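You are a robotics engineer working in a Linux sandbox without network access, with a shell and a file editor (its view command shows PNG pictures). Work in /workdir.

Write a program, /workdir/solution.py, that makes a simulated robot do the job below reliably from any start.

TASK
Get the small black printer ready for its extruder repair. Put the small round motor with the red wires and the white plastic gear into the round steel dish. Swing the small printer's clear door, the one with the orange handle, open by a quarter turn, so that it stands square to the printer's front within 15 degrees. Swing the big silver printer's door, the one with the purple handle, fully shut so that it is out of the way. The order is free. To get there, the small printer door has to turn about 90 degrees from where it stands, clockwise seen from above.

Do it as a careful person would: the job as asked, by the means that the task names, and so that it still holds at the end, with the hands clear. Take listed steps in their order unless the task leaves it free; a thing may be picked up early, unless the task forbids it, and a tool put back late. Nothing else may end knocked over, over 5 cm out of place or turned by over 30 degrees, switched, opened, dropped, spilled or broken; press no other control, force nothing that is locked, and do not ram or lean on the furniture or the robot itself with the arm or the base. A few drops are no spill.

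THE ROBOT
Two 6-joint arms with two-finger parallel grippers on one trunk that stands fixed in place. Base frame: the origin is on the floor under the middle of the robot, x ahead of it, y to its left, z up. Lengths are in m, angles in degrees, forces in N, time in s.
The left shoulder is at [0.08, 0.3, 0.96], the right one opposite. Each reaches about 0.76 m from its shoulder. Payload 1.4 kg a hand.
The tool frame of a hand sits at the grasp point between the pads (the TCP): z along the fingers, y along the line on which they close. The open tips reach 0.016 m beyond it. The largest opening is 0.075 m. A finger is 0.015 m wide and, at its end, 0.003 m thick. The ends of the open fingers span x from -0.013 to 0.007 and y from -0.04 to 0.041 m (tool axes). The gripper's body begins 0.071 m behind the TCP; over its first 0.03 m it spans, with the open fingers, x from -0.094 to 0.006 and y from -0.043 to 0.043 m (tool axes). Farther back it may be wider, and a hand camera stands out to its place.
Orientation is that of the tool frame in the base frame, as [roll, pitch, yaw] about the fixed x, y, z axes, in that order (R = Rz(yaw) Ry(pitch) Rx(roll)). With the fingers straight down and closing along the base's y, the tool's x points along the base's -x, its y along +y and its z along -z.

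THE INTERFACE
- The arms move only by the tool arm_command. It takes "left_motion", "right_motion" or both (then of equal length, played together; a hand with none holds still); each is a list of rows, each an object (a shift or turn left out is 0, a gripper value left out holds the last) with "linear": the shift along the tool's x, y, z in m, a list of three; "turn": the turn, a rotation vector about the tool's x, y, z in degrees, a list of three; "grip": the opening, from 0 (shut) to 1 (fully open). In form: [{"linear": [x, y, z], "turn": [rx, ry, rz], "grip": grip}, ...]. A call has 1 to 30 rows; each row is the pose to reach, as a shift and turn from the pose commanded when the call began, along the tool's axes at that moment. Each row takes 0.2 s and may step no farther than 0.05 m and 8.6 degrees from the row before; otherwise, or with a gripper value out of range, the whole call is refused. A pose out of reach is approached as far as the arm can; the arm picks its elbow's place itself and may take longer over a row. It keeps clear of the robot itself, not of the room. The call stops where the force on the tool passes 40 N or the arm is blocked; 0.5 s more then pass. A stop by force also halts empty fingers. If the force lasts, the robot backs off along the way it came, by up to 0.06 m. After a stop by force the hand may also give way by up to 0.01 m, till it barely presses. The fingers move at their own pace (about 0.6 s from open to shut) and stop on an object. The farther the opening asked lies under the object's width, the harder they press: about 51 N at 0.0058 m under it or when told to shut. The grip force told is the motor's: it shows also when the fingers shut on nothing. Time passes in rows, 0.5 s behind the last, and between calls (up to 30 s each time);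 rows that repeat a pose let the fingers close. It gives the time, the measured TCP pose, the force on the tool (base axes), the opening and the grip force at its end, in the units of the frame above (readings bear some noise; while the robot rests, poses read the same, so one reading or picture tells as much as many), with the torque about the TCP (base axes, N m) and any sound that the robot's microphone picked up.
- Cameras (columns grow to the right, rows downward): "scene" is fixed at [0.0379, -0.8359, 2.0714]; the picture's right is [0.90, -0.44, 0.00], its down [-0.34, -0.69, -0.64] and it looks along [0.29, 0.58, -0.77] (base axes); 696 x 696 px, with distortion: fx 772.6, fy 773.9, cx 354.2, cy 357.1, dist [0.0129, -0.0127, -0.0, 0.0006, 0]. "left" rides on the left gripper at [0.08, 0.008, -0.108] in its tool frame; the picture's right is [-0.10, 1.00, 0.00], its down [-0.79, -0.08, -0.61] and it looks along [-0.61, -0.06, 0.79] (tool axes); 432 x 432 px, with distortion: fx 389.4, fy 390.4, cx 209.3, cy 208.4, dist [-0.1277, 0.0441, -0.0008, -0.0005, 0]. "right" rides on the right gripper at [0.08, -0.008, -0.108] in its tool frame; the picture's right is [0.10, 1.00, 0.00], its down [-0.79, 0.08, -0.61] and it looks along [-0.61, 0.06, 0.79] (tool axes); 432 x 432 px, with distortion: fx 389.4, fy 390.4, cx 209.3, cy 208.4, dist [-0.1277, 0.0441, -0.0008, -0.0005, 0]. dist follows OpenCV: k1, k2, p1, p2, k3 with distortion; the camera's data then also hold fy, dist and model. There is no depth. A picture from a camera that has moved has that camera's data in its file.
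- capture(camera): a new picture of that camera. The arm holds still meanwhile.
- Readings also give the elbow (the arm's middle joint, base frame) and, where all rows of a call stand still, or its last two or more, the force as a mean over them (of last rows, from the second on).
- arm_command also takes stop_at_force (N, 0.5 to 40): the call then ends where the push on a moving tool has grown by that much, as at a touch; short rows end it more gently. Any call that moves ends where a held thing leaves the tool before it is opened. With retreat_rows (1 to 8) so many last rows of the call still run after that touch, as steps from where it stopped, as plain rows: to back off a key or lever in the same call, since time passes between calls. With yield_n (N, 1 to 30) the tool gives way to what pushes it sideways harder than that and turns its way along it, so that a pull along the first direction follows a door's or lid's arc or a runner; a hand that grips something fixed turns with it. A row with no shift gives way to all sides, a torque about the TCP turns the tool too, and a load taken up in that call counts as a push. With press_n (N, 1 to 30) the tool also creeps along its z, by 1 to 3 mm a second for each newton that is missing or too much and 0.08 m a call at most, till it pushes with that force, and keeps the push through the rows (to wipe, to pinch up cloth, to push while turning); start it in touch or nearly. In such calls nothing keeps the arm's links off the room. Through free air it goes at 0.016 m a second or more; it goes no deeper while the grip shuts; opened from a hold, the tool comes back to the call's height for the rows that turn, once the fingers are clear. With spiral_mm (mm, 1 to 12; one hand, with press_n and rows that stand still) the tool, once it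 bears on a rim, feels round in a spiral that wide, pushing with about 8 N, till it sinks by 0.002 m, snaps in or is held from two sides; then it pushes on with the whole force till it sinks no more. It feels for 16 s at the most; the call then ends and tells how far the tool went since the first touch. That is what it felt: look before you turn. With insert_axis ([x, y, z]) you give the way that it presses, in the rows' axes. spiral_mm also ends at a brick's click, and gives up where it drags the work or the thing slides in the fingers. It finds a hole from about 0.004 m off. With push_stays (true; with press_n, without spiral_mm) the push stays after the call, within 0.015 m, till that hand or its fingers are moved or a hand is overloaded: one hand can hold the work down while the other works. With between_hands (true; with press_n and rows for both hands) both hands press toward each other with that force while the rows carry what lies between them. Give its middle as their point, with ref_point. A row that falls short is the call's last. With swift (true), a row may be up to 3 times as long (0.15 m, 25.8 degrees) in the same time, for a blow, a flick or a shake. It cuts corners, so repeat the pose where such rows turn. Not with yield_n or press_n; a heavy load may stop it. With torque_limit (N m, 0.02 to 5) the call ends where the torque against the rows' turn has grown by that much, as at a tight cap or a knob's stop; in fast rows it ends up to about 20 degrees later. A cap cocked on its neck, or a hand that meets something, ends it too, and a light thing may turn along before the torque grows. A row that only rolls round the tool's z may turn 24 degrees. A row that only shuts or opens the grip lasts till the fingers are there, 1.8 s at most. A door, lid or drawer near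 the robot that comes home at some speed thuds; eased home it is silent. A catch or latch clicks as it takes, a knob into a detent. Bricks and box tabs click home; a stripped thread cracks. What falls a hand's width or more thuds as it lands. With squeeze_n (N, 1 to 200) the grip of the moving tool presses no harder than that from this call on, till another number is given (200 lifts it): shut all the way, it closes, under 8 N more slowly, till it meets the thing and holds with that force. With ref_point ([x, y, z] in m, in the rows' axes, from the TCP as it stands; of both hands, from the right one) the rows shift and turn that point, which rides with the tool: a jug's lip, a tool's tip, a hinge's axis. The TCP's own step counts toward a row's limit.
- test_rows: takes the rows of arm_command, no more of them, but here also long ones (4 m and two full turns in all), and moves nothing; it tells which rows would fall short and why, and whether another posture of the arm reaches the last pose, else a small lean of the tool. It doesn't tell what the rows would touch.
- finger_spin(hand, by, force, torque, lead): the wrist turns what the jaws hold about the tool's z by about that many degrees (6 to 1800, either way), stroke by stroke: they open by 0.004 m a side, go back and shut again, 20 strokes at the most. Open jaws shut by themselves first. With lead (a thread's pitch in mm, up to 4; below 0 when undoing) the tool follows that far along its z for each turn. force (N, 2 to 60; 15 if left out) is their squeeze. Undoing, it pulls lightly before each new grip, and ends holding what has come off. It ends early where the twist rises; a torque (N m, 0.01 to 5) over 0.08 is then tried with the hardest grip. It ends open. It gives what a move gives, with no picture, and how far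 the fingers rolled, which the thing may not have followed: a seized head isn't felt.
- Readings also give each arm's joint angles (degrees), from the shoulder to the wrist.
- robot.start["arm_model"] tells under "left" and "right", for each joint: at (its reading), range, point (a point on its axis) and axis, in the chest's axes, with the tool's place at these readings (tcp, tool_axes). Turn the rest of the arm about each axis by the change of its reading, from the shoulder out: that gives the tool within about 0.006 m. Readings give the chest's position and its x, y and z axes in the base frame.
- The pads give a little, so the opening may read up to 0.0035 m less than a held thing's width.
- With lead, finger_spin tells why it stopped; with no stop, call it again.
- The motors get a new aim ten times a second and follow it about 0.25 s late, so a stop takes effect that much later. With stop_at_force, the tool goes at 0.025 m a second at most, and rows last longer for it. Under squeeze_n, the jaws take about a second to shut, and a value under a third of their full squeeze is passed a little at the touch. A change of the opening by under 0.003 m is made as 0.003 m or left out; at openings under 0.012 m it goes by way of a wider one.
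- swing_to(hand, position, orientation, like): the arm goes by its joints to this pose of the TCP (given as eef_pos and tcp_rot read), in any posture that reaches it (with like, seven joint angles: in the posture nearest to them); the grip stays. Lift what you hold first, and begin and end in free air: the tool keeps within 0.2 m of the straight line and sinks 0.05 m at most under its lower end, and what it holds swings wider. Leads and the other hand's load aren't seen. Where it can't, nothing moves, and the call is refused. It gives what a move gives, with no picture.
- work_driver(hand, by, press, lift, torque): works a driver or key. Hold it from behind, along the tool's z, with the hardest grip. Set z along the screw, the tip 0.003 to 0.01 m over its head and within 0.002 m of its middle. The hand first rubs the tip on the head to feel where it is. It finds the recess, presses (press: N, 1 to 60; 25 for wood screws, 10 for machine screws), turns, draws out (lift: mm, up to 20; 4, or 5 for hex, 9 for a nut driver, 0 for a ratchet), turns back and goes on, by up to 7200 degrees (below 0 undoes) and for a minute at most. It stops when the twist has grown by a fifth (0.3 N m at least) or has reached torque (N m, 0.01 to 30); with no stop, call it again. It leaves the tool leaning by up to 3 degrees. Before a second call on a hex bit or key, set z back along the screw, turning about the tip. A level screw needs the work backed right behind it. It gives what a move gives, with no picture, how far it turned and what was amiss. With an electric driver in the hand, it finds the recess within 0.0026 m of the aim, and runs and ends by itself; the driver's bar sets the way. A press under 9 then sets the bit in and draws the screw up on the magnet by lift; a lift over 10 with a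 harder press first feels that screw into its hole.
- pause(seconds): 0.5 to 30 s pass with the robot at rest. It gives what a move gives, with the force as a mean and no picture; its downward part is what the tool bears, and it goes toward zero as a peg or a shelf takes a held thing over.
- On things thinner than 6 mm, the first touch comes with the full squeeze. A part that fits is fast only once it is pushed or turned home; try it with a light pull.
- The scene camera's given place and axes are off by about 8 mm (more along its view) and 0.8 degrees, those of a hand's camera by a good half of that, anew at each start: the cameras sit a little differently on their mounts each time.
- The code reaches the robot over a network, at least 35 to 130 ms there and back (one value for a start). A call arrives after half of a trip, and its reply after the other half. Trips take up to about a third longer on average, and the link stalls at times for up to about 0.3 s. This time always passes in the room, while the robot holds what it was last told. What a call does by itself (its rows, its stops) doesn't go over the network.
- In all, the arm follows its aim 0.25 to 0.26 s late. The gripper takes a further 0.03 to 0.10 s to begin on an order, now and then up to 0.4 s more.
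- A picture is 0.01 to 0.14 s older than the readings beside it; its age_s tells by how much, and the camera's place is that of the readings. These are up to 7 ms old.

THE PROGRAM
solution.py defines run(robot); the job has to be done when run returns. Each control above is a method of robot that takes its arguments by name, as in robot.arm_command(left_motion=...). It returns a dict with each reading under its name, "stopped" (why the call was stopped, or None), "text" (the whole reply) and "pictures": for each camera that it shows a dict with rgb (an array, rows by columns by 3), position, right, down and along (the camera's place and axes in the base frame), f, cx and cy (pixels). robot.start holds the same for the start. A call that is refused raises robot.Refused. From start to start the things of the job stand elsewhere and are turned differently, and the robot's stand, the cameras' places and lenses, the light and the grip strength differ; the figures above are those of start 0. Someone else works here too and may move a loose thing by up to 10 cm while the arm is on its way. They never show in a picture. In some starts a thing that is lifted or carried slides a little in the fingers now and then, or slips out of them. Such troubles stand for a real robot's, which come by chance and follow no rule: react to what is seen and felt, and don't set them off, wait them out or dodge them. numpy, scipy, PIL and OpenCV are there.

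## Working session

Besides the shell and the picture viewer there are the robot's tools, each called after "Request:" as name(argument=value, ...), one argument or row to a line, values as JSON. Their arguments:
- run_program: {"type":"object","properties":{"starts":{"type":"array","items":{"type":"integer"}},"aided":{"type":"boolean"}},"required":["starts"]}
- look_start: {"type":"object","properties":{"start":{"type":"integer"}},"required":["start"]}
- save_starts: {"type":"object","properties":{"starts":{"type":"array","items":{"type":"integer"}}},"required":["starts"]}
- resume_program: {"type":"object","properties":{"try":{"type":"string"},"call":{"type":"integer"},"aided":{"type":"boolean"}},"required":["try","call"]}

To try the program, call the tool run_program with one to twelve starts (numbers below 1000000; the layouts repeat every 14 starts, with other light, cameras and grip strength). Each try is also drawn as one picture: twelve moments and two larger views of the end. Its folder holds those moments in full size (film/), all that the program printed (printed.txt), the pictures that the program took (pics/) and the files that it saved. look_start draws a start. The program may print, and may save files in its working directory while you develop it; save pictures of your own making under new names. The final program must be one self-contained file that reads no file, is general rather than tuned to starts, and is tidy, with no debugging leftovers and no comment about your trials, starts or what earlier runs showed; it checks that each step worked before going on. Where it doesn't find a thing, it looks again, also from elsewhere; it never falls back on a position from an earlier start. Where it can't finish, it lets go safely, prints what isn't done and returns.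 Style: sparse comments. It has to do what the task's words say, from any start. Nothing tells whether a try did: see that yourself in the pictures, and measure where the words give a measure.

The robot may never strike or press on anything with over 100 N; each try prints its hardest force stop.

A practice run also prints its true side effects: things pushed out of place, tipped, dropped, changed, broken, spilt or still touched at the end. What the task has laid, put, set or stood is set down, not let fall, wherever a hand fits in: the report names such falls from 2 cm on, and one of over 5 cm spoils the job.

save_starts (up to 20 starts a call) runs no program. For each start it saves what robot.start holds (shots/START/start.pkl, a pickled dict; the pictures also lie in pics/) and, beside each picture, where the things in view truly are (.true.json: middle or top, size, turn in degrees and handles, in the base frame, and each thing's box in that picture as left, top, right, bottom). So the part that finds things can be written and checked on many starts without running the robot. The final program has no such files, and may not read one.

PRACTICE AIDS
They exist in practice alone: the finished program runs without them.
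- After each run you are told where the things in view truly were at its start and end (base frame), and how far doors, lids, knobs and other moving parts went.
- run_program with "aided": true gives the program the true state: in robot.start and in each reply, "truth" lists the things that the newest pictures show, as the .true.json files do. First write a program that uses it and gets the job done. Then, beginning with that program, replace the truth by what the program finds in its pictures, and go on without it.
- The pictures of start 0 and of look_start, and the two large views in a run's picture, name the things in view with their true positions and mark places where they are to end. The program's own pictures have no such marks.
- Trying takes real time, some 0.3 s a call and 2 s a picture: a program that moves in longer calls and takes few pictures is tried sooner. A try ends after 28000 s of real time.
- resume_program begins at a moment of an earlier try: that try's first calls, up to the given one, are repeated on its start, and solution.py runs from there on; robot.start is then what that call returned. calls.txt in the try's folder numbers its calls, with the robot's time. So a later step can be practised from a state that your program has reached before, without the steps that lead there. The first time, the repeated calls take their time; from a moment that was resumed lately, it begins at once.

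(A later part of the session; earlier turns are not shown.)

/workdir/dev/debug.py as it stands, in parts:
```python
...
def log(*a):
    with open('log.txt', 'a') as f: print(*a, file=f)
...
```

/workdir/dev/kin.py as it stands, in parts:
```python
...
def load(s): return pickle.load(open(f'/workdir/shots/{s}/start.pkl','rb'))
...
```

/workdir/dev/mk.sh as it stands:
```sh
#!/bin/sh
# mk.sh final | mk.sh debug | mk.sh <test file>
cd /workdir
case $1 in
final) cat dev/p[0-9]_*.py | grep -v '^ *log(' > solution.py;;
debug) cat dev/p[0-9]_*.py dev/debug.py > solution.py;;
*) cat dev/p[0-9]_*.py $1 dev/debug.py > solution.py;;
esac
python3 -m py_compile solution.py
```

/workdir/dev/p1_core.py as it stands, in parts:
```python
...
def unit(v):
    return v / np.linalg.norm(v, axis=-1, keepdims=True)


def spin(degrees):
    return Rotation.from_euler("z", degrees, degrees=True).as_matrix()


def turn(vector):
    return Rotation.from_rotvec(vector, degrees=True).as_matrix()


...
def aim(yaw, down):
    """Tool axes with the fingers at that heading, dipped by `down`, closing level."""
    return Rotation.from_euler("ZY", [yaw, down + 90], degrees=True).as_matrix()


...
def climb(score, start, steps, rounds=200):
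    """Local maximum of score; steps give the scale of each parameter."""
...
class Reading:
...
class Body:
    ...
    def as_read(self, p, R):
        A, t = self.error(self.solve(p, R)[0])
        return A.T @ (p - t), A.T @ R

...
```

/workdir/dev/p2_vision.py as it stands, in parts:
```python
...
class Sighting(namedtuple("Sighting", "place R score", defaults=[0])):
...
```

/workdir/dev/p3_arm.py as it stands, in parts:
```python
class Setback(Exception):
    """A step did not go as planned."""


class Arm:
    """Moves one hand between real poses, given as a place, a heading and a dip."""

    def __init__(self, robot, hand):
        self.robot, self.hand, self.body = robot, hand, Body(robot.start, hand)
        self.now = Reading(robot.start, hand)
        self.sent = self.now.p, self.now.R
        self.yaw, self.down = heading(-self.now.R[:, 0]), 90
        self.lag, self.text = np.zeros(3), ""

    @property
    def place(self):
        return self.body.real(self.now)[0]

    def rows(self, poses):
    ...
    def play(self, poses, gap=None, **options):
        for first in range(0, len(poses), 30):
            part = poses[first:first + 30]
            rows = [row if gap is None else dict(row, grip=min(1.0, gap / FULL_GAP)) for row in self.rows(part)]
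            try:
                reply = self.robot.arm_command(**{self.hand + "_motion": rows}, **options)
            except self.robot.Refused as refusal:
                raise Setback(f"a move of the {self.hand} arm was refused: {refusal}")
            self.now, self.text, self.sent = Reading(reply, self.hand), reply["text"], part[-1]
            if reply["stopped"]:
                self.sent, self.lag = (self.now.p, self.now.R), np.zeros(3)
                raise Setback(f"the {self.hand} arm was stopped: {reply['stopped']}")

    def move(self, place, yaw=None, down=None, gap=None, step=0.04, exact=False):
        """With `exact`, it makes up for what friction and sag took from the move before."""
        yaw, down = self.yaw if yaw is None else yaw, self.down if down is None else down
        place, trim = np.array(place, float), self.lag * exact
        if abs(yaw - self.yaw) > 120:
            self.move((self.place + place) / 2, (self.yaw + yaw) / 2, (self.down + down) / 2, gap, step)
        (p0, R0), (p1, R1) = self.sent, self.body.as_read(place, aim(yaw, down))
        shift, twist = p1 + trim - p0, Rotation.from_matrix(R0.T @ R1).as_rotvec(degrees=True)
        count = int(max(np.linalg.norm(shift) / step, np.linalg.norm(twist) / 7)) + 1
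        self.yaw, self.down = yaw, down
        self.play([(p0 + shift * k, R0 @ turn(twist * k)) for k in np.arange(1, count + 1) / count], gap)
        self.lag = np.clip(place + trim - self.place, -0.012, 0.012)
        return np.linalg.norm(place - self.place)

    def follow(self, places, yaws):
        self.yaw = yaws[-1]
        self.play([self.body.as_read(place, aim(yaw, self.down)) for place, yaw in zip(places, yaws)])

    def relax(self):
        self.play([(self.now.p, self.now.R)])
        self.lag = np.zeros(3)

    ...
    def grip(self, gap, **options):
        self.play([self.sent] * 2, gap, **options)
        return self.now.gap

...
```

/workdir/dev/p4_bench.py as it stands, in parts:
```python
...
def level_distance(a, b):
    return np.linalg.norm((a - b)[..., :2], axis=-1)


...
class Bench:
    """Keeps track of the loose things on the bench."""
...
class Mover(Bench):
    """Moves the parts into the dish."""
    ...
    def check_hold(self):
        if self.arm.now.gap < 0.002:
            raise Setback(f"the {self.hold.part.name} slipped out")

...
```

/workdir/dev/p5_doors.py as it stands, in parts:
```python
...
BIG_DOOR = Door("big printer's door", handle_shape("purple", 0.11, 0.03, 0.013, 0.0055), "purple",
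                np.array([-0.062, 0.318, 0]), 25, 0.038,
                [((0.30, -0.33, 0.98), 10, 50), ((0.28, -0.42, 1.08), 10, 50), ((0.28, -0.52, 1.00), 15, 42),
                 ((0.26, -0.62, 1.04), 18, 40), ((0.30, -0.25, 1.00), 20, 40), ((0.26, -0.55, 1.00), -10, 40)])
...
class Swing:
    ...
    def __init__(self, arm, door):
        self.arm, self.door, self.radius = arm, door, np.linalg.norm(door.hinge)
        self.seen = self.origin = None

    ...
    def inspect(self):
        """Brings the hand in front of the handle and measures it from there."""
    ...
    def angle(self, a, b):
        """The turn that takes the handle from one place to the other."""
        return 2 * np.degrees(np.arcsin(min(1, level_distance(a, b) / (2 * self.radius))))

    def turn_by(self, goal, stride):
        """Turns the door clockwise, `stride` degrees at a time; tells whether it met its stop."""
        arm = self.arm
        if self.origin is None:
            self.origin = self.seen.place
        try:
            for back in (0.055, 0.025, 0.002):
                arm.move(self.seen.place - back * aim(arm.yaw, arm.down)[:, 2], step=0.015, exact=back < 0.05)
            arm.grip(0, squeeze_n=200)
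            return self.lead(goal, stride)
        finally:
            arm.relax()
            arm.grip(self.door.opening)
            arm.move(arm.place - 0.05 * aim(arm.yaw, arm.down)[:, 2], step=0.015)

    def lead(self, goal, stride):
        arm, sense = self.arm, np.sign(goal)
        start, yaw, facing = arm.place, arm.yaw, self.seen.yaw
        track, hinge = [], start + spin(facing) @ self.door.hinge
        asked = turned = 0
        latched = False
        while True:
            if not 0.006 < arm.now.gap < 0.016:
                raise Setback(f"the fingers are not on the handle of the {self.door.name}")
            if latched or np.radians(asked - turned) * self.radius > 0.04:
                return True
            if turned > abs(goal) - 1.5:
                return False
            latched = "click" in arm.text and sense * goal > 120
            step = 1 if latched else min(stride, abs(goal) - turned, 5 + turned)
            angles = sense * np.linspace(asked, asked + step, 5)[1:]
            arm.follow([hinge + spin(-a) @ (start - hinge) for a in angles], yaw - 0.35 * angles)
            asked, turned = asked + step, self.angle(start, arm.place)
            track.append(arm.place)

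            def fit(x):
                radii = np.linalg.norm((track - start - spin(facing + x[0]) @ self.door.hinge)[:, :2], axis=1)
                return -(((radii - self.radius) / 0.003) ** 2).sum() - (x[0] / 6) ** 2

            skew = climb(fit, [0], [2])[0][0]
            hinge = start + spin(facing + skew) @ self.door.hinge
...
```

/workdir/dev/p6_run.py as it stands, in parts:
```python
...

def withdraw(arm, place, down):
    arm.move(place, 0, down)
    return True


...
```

View /workdir/runs/015_start33/film.png

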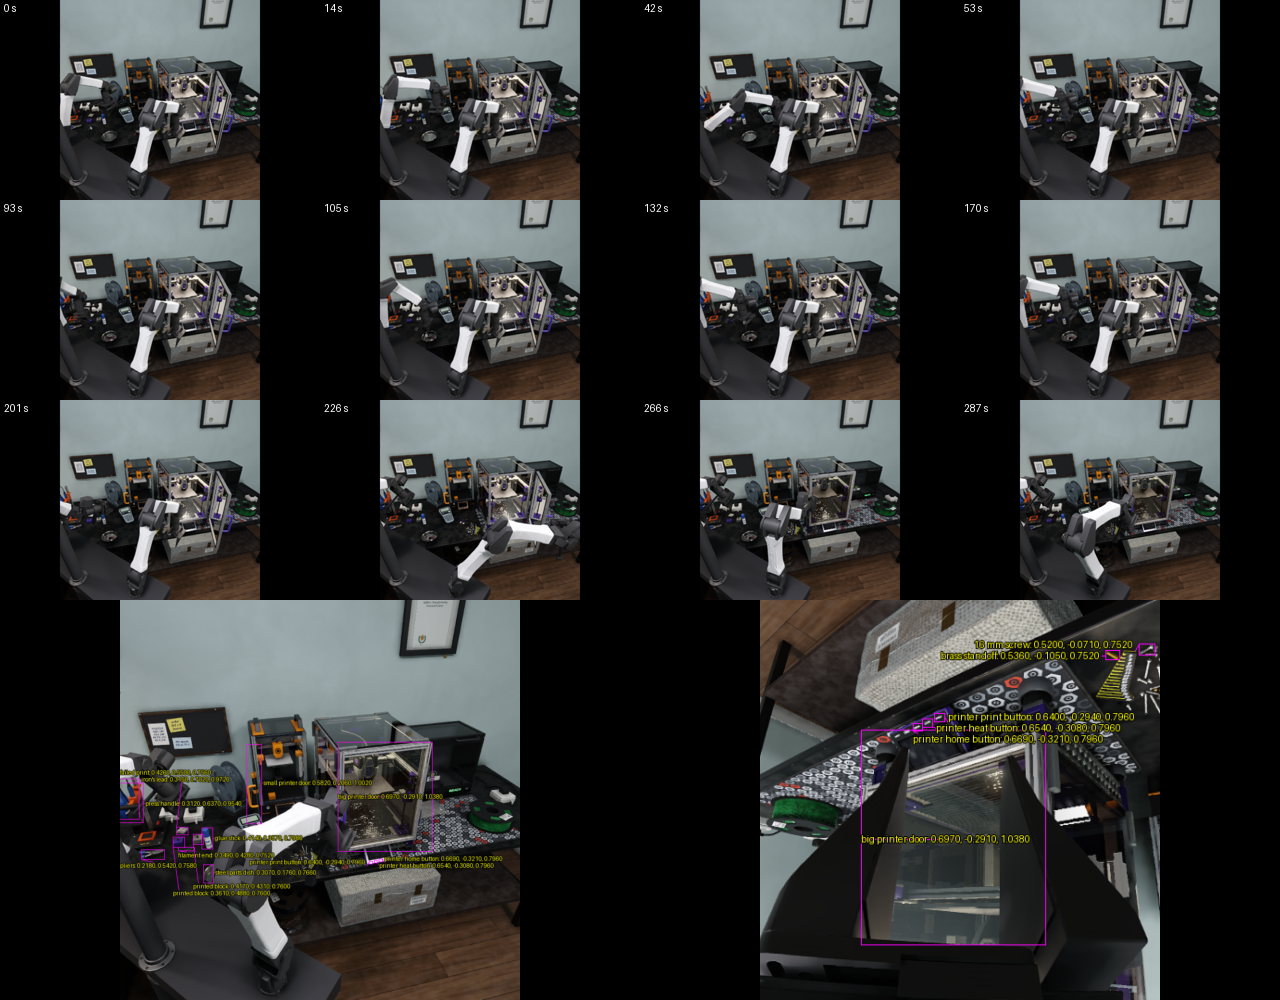

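```bash
cd /workdir && python3 - <<'E'
import re
p='dev/p3_arm.py'; s=open(p).read()
s=s.replace('''        self.lag, self.text = np.zeros(3), ""
''','''        self.lag, self.clicked = np.zeros(3), False
''')
s=s.replace('''            self.now, self.text, self.sent = Reading(reply, self.hand), reply["text"], part[-1]
''','''            self.now, self.sent = Reading(reply, self.hand), part[-1]
            self.clicked |= "click" in reply["text"]
''')
s=s.replace('''    def move(self, place, yaw=None''','''    def glide(self, p1, R1, gap=None, step=0.04):
        p0, R0 = self.sent
        twist = Rotation.from_matrix(R0.T @ R1).as_rotvec(degrees=True)
        count = int(max(np.linalg.norm(p1 - p0) / step, np.linalg.norm(twist) / 7)) + 1
        self.play([(p0 + (p1 - p0) * k, R0 @ turn(twist * k)) for k in np.arange(1, count + 1) / count], gap)

    def move(self, place, yaw=None''')
a=s.index('        (p0, R0), (p1, R1) = self.sent, self.body.as_read'); b=s.index('        self.lag = np.clip(place + trim')
s=s[:a]+'''        p, R = self.body.as_read(place, aim(yaw, down))
        self.yaw, self.down = yaw, down
        self.glide(p + trim, R, gap, step)
'''+s[b:]
s=s.replace('''        self.play([(self.now.p, self.now.R)])
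''','''        self.glide(self.now.p, self.now.R)
''')
s=s.replace('''    """A step did not go as planned."""

''','''    """A step did not go as planned."""


def persist(failure, tries, step, *arguments):
    """Repeats a step until it tells that its goal is met; else prints what isn't done."""
    reason = "it did not hold"
    for _ in range(tries):
        try:
            if step(*arguments):
                return True
        except Setback as setback:
            reason = setback
            log('SETBACK', setback)
    print(f"Not done: {failure} ({reason}).")
    return False

''')
open(p,'w').write(s)
p='dev/p6_run.py'; s=open(p).read()
s='\n\n'+s[s.index('def withdraw'):]
open(p,'w').write(s)
p='dev/p5_doors.py'; s=open(p).read()
a=s.index('    def turn_by(')
s=s[:a]+'''    def turn_by(self, goal, stride):
        """Turns the door clockwise, `stride` degrees at a time, until its goal or its catch."""
        arm = self.arm
        arm.clicked = False
        if self.origin is None:
            self.origin = self.seen.place
        try:
            for back in (0.055, 0.025, 0.002):
                arm.move(self.seen.place - back * aim(arm.yaw, arm.down)[:, 2], step=0.015, exact=back < 0.05)
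            arm.grip(0, squeeze_n=200)
            self.lead(goal, stride)
        finally:
            self.home = Sighting(arm.place, self.seen.R) if arm.clicked else None
            persist(f"the {self.door.name} is not let go", 3, self.release)

    def release(self):
        arm = self.arm
        arm.relax()
        arm.grip(self.door.opening)
        arm.move(arm.place - 0.05 * aim(arm.yaw, arm.down)[:, 2], step=0.015)
        return True

    def lead(self, goal, stride):
        """Follows the arc, refitting the hinge on the way; where the door resists, the push grows in small steps."""
        arm, sense = self.arm, np.sign(goal)
        start, yaw, facing = arm.place, arm.yaw, self.seen.yaw
        track, hinge = [], start + spin(facing) @ self.door.hinge
        asked, turned, resists = 0, 0, False

        def fit(x):
            radii = level_distance(np.array(track), start + spin(facing + x[0]) @ self.door.hinge)
            return -(((radii - self.radius) / 0.003) ** 2).sum() - (x[0] / 6) ** 2

        while turned < abs(goal) - 1.5:
            if not 0.006 < arm.now.gap < 0.016:
                raise Setback(f"the fingers are not on the handle of the {self.door.name}")
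            latched = self.door is BIG_DOOR and arm.clicked
            if latched and resists:
                return
            if np.radians(asked - turned) * self.radius > 0.055:
                raise Setback(f"the {self.door.name} is stuck")
            step = min(0.007 / np.radians(self.radius) if resists or latched else stride, abs(goal) - turned, 5 + turned)
            angles = sense * np.linspace(asked, asked + step, 5)[1:]
            arm.follow([hinge + spin(-a) @ (start - hinge) for a in angles], yaw - 0.35 * angles)
            resists = self.angle(start, arm.place) - turned < 0.8 * step
            asked, turned = asked + step, self.angle(start, arm.place)
            track.append(arm.place)
            skew = climb(fit, [0], [2])[0][0]
            hinge = start + spin(facing + skew) @ self.door.hinge
            self.seen = Sighting(arm.place, spin(facing + skew - sense * turned))
            log(f'asked {asked:.1f} turned {turned:.1f} skew {skew:.1f}')

    def open_square(self):
        """Tells whether the door stands a quarter turn from where it was; if not, turns it there."""
        place = self.inspect()
        missing = 90 if self.origin is None else 90 - self.angle(self.origin, place)
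        log('missing', missing)
        if abs(missing) < 6:
            return True
        self.turn_by(missing, 15)

    def shut(self):
        """Tells whether the door has stayed where its catch took it; if not, leads it there."""
        place = self.inspect()
        log('rebound', self.home and (place - self.home.place) @ self.home.R[:, 0] * 1000)
        if self.home and (place - self.home.place) @ self.home.R[:, 0] < 0.012:
            return True
        self.turn_by(170, 4)
'''
s=s.replace("self.seen = self.origin = None","self.seen = self.origin = self.home = None")
open(p,'w').write(s)
E
cat dev/sum.sh; cat dev/t9.py; python3 - <<'E'
import json,glob
for s in range(14):
    t={t['name']:t for t in json.load(open(f'/workdir/shots/{s}/pics/000_scene.true.json'))['things']}
    print(s,{k:v for k,v in t.get('small printer door',{}).items() if k not in('box','name')})
E
```

```text
#!/bin/sh
# sum.sh NNN : short summary of the logs of one run
for d in /workdir/runs/$1_start*; do
echo "$(basename $d): $(grep 'SETBACK\|^study\|^look round.*<\|^missing\|^rebound\|^real\|^stance [-0]* ' $d/log.txt | sed -e 's/np.float64//g; s/study in dish \([a-z]\)[a-z]* .* s\([0-9.]*\)>, \([-0-9]*\).*/\1\2(\3)/; s/study fallen \([a-z]\)[a-z]* .* tilt \([0-9]*\) s\([0-9.]*\)>.*/F\1\3@\2/; s/\(missing\|rebound\) \([-0-9]*\)\.\([0-9]\).*/\1 \2.\3/; s/missing 90//; s/real time/rt/' | cut -c1-110 | tr '\n' ' ')"
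done


def run(robot):
    L=Arm(robot,'left'); b=Bench(L); b.survey()
    rng=np.random.default_rng(int(abs(L.body.mount[0])*1e7))
    for part,nm in ((THE_MOTOR,'small round motor'),(THE_GEAR,'white gear')):
        for k in range(5):
            try:
                hold=b.pick(part); d=b.known['dish'].place; u=unit((hold.origin-d)*[1,1,0])
                off=rng.uniform(0.05,0.082) if k else rng.uniform(0.075,0.1)
                h=hold.origin[2]-b.level+0.042
                L.move(b.over(hold.origin,h),step=0.015); L.move(b.over(hold.origin,h),exact=True)
                y=L.body.bearing(d)+rng.uniform(-60,60)
                L.move(b.over(d+u*(off+0.03),h),y,step=0.025)
                L.move(b.over(d+u*(off-0.02),h),gap=L.now.gap+0.012,step=0.022)
            except Setback as e:
                log('SETBACK',e); L.grip(0.06); b.rise(); continue
            p=d+u*off; L.grip(0.075); b.rise()
            for h,dy in ((0.15,0),(0.11,-45),(0.11,45)):
                y=L.body.bearing(p)+dy
                L.move(b.over(p,h)-spin(y)@[0.03,0,0],y,90); L.look()
            t=robot.truth[nm]; r=level_distance(np.array(t['centre']),np.array(robot.truth['steel parts dish']['centre']))
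            log('DROP',part.name,'off',round(off*1000),'cap',robot.n-3,t['centre'],t['yaw'],'tilt',t['tilt'],'r',round(r*1000))
            b.rise()
            if r<0.05 or t['centre'][2]>0.7625: break
            b.known[part.name]=b.search(part,L.look())
            if not b.known[part.name]: break
0 {'centre': [0.762, 0.281, 1.002], 'handles': [[0.803, 0.201, 1.013]], 'moves': 'turns', 'axis': [0.0, 0.0, -1.0], 'pivot': [0.67, 0.369, 0.988], 'now': 0.0, 'shut_open': [0.0, 115.0]}
1 {'centre': [0.762, 0.281, 1.002], 'handles': [[0.803, 0.201, 1.013]], 'moves': 'turns', 'axis': [0.0, 0.0, -1.0], 'pivot': [0.67, 0.369, 0.988], 'now': 0.0, 'shut_open': [0.0, 115.0]}
2 {'centre': [0.727, 0.316, 1.002], 'handles': [[0.768, 0.237, 1.013]], 'moves': 'turns', 'axis': [0.0, 0.0, -1.0], 'pivot': [0.634, 0.404, 0.988], 'now': 0.0, 'shut_open': [0.0, 115.0]}
3 {'centre': [0.762, 0.21, 1.002], 'handles': [[0.803, 0.13, 1.013]], 'moves': 'turns', 'axis': [0.0, 0.0, -1.0], 'pivot': [0.67, 0.298, 0.988], 'now': 0.0, 'shut_open': [0.0, 115.0]}
4 {'centre': [0.762, 0.281, 1.002], 'handles': [[0.803, 0.201, 1.013]], 'moves': 'turns', 'axis': [0.0, 0.0, -1.0], 'pivot': [0.67, 0.369, 0.988], 'now': 0.0, 'shut_open': [0.0, 115.0]}
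5 {'centre': [0.762, 0.21, 1.002], 'handles': [[0.803, 0.13, 1.013]], 'moves': 'turns', 'axis': [0.0, 0.0, -1.0], 'pivot': [0.67, 0.298, 0.988], 'now': 0.0, 'shut_open': [0.0, 115.0]}
6 {'centre': [0.762, 0.352, 1.002], 'handles': [[0.803, 0.272, 1.013]], 'moves': 'turns', 'axis': [0.0, 0.0, -1.0], 'pivot': [0.67, 0.44, 0.988], 'now': 0.0, 'shut_open': [0.0, 115.0]}
7 {'centre': [0.762, 0.21, 1.002], 'handles': [[0.803, 0.13, 1.013]], 'moves': 'turns', 'axis': [0.0, 0.0, -1.0], 'pivot': [0.67, 0.298, 0.988], 'now': 0.0, 'shut_open': [0.0, 115.0]}
8 {'centre': [0.762, 0.281, 1.002], 'handles': [[0.803, 0.201, 1.013]], 'moves': 'turns', 'axis': [0.0, 0.0, -1.0], 'pivot': [0.67, 0.369, 0.988], 'now': 0.0, 'shut_open': [0.0, 115.0]}
9 {'centre': [0.691, 0.281, 1.002], 'handles': [[0.732, 0.201, 1.013]], 'moves': 'turns', 'axis': [0.0, 0.0, -1.0], 'pivot': [0.599, 0.369, 0.988], 'now': 0.0, 'shut_open': [0.0, 115.0]}
10 {'centre': [0.762, 0.281, 1.002], 'handles': [[0.803, 0.201, 1.013]], 'moves': 'turns', 'axis': [0.0, 0.0, -1.0], 'pivot': [0.67, 0.369, 0.988], 'now': 0.0, 'shut_open': [0.0, 115.0]}
11 {'centre': [0.762, 0.281, 1.002], 'handles': [[0.803, 0.201, 1.013]], 'moves': 'turns', 'axis': [0.0, 0.0, -1.0], 'pivot': [0.67, 0.369, 0.988], 'now': 0.0, 'shut_open': [0.0, 115.0]}
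12 {'centre': [0.762, 0.352, 1.002], 'handles': [[0.803, 0.272, 1.013]], 'moves': 'turns', 'axis': [0.0, 0.0, -1.0], 'pivot': [0.67, 0.44, 0.988], 'now': 0.0, 'shut_open': [0.0, 115.0]}
13 {'centre': [0.762, 0.21, 1.002], 'handles': [[0.803, 0.13, 1.013]], 'moves': 'turns', 'axis': [0.0, 0.0, -1.0], 'pivot': [0.67, 0.298, 0.988], 'now': 0.0, 'shut_open': [0.0, 115.0]}
```

```bash
cd /workdir
cat > dev/t10.py <<'E'


_carry = Mover.carry
_dropped = {}
NAMES = {'motor': 'small round motor', 'gear': 'white gear'}
def _slip(self, place, yaw, down):
    name = self.hold.part.name
    rng = _dropped.setdefault('rng', np.random.default_rng(int(abs(self.arm.body.mount[0]) * 1e7)))
    if _dropped.get(name, 0) >= 1:
        return _carry(self, place, yaw, down)
    _dropped[name] = _dropped.get(name, 0) + 1
    d = self.known['dish'].place
    u = unit((self.hold.origin[0] - d) * [1, 1, 0])
    off = rng.uniform(0.035, 0.068)
    _carry(self, d + u * (off + 0.03), yaw, down)
    L = self.arm
    L.move(np.r_[(d + u * (off - 0.02))[:2], L.place[2]], gap=L.now.gap + 0.012, step=0.022)
    L.grip(0)
    log('DROP', name, 'off', round(off * 1000))
    self.check_hold()
Mover.carry = _slip
_study = Bench.study
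def _told(self, part, spot):
    found = _study(self, part, spot)
    T = self.arm.robot.truth
    t, d = T.get(NAMES[part.name]), T.get('steel parts dish')
    log('TRUTH', part.name, found, t and (t['centre'], t['yaw'], t['tilt'], 'r', round(1000 * level_distance(np.array(t['centre']), np.array(d['centre'])))))
    return found
Bench.study = _told
E
dev/mk.sh dev/t10.py && echo ok
```

```text
ok
```

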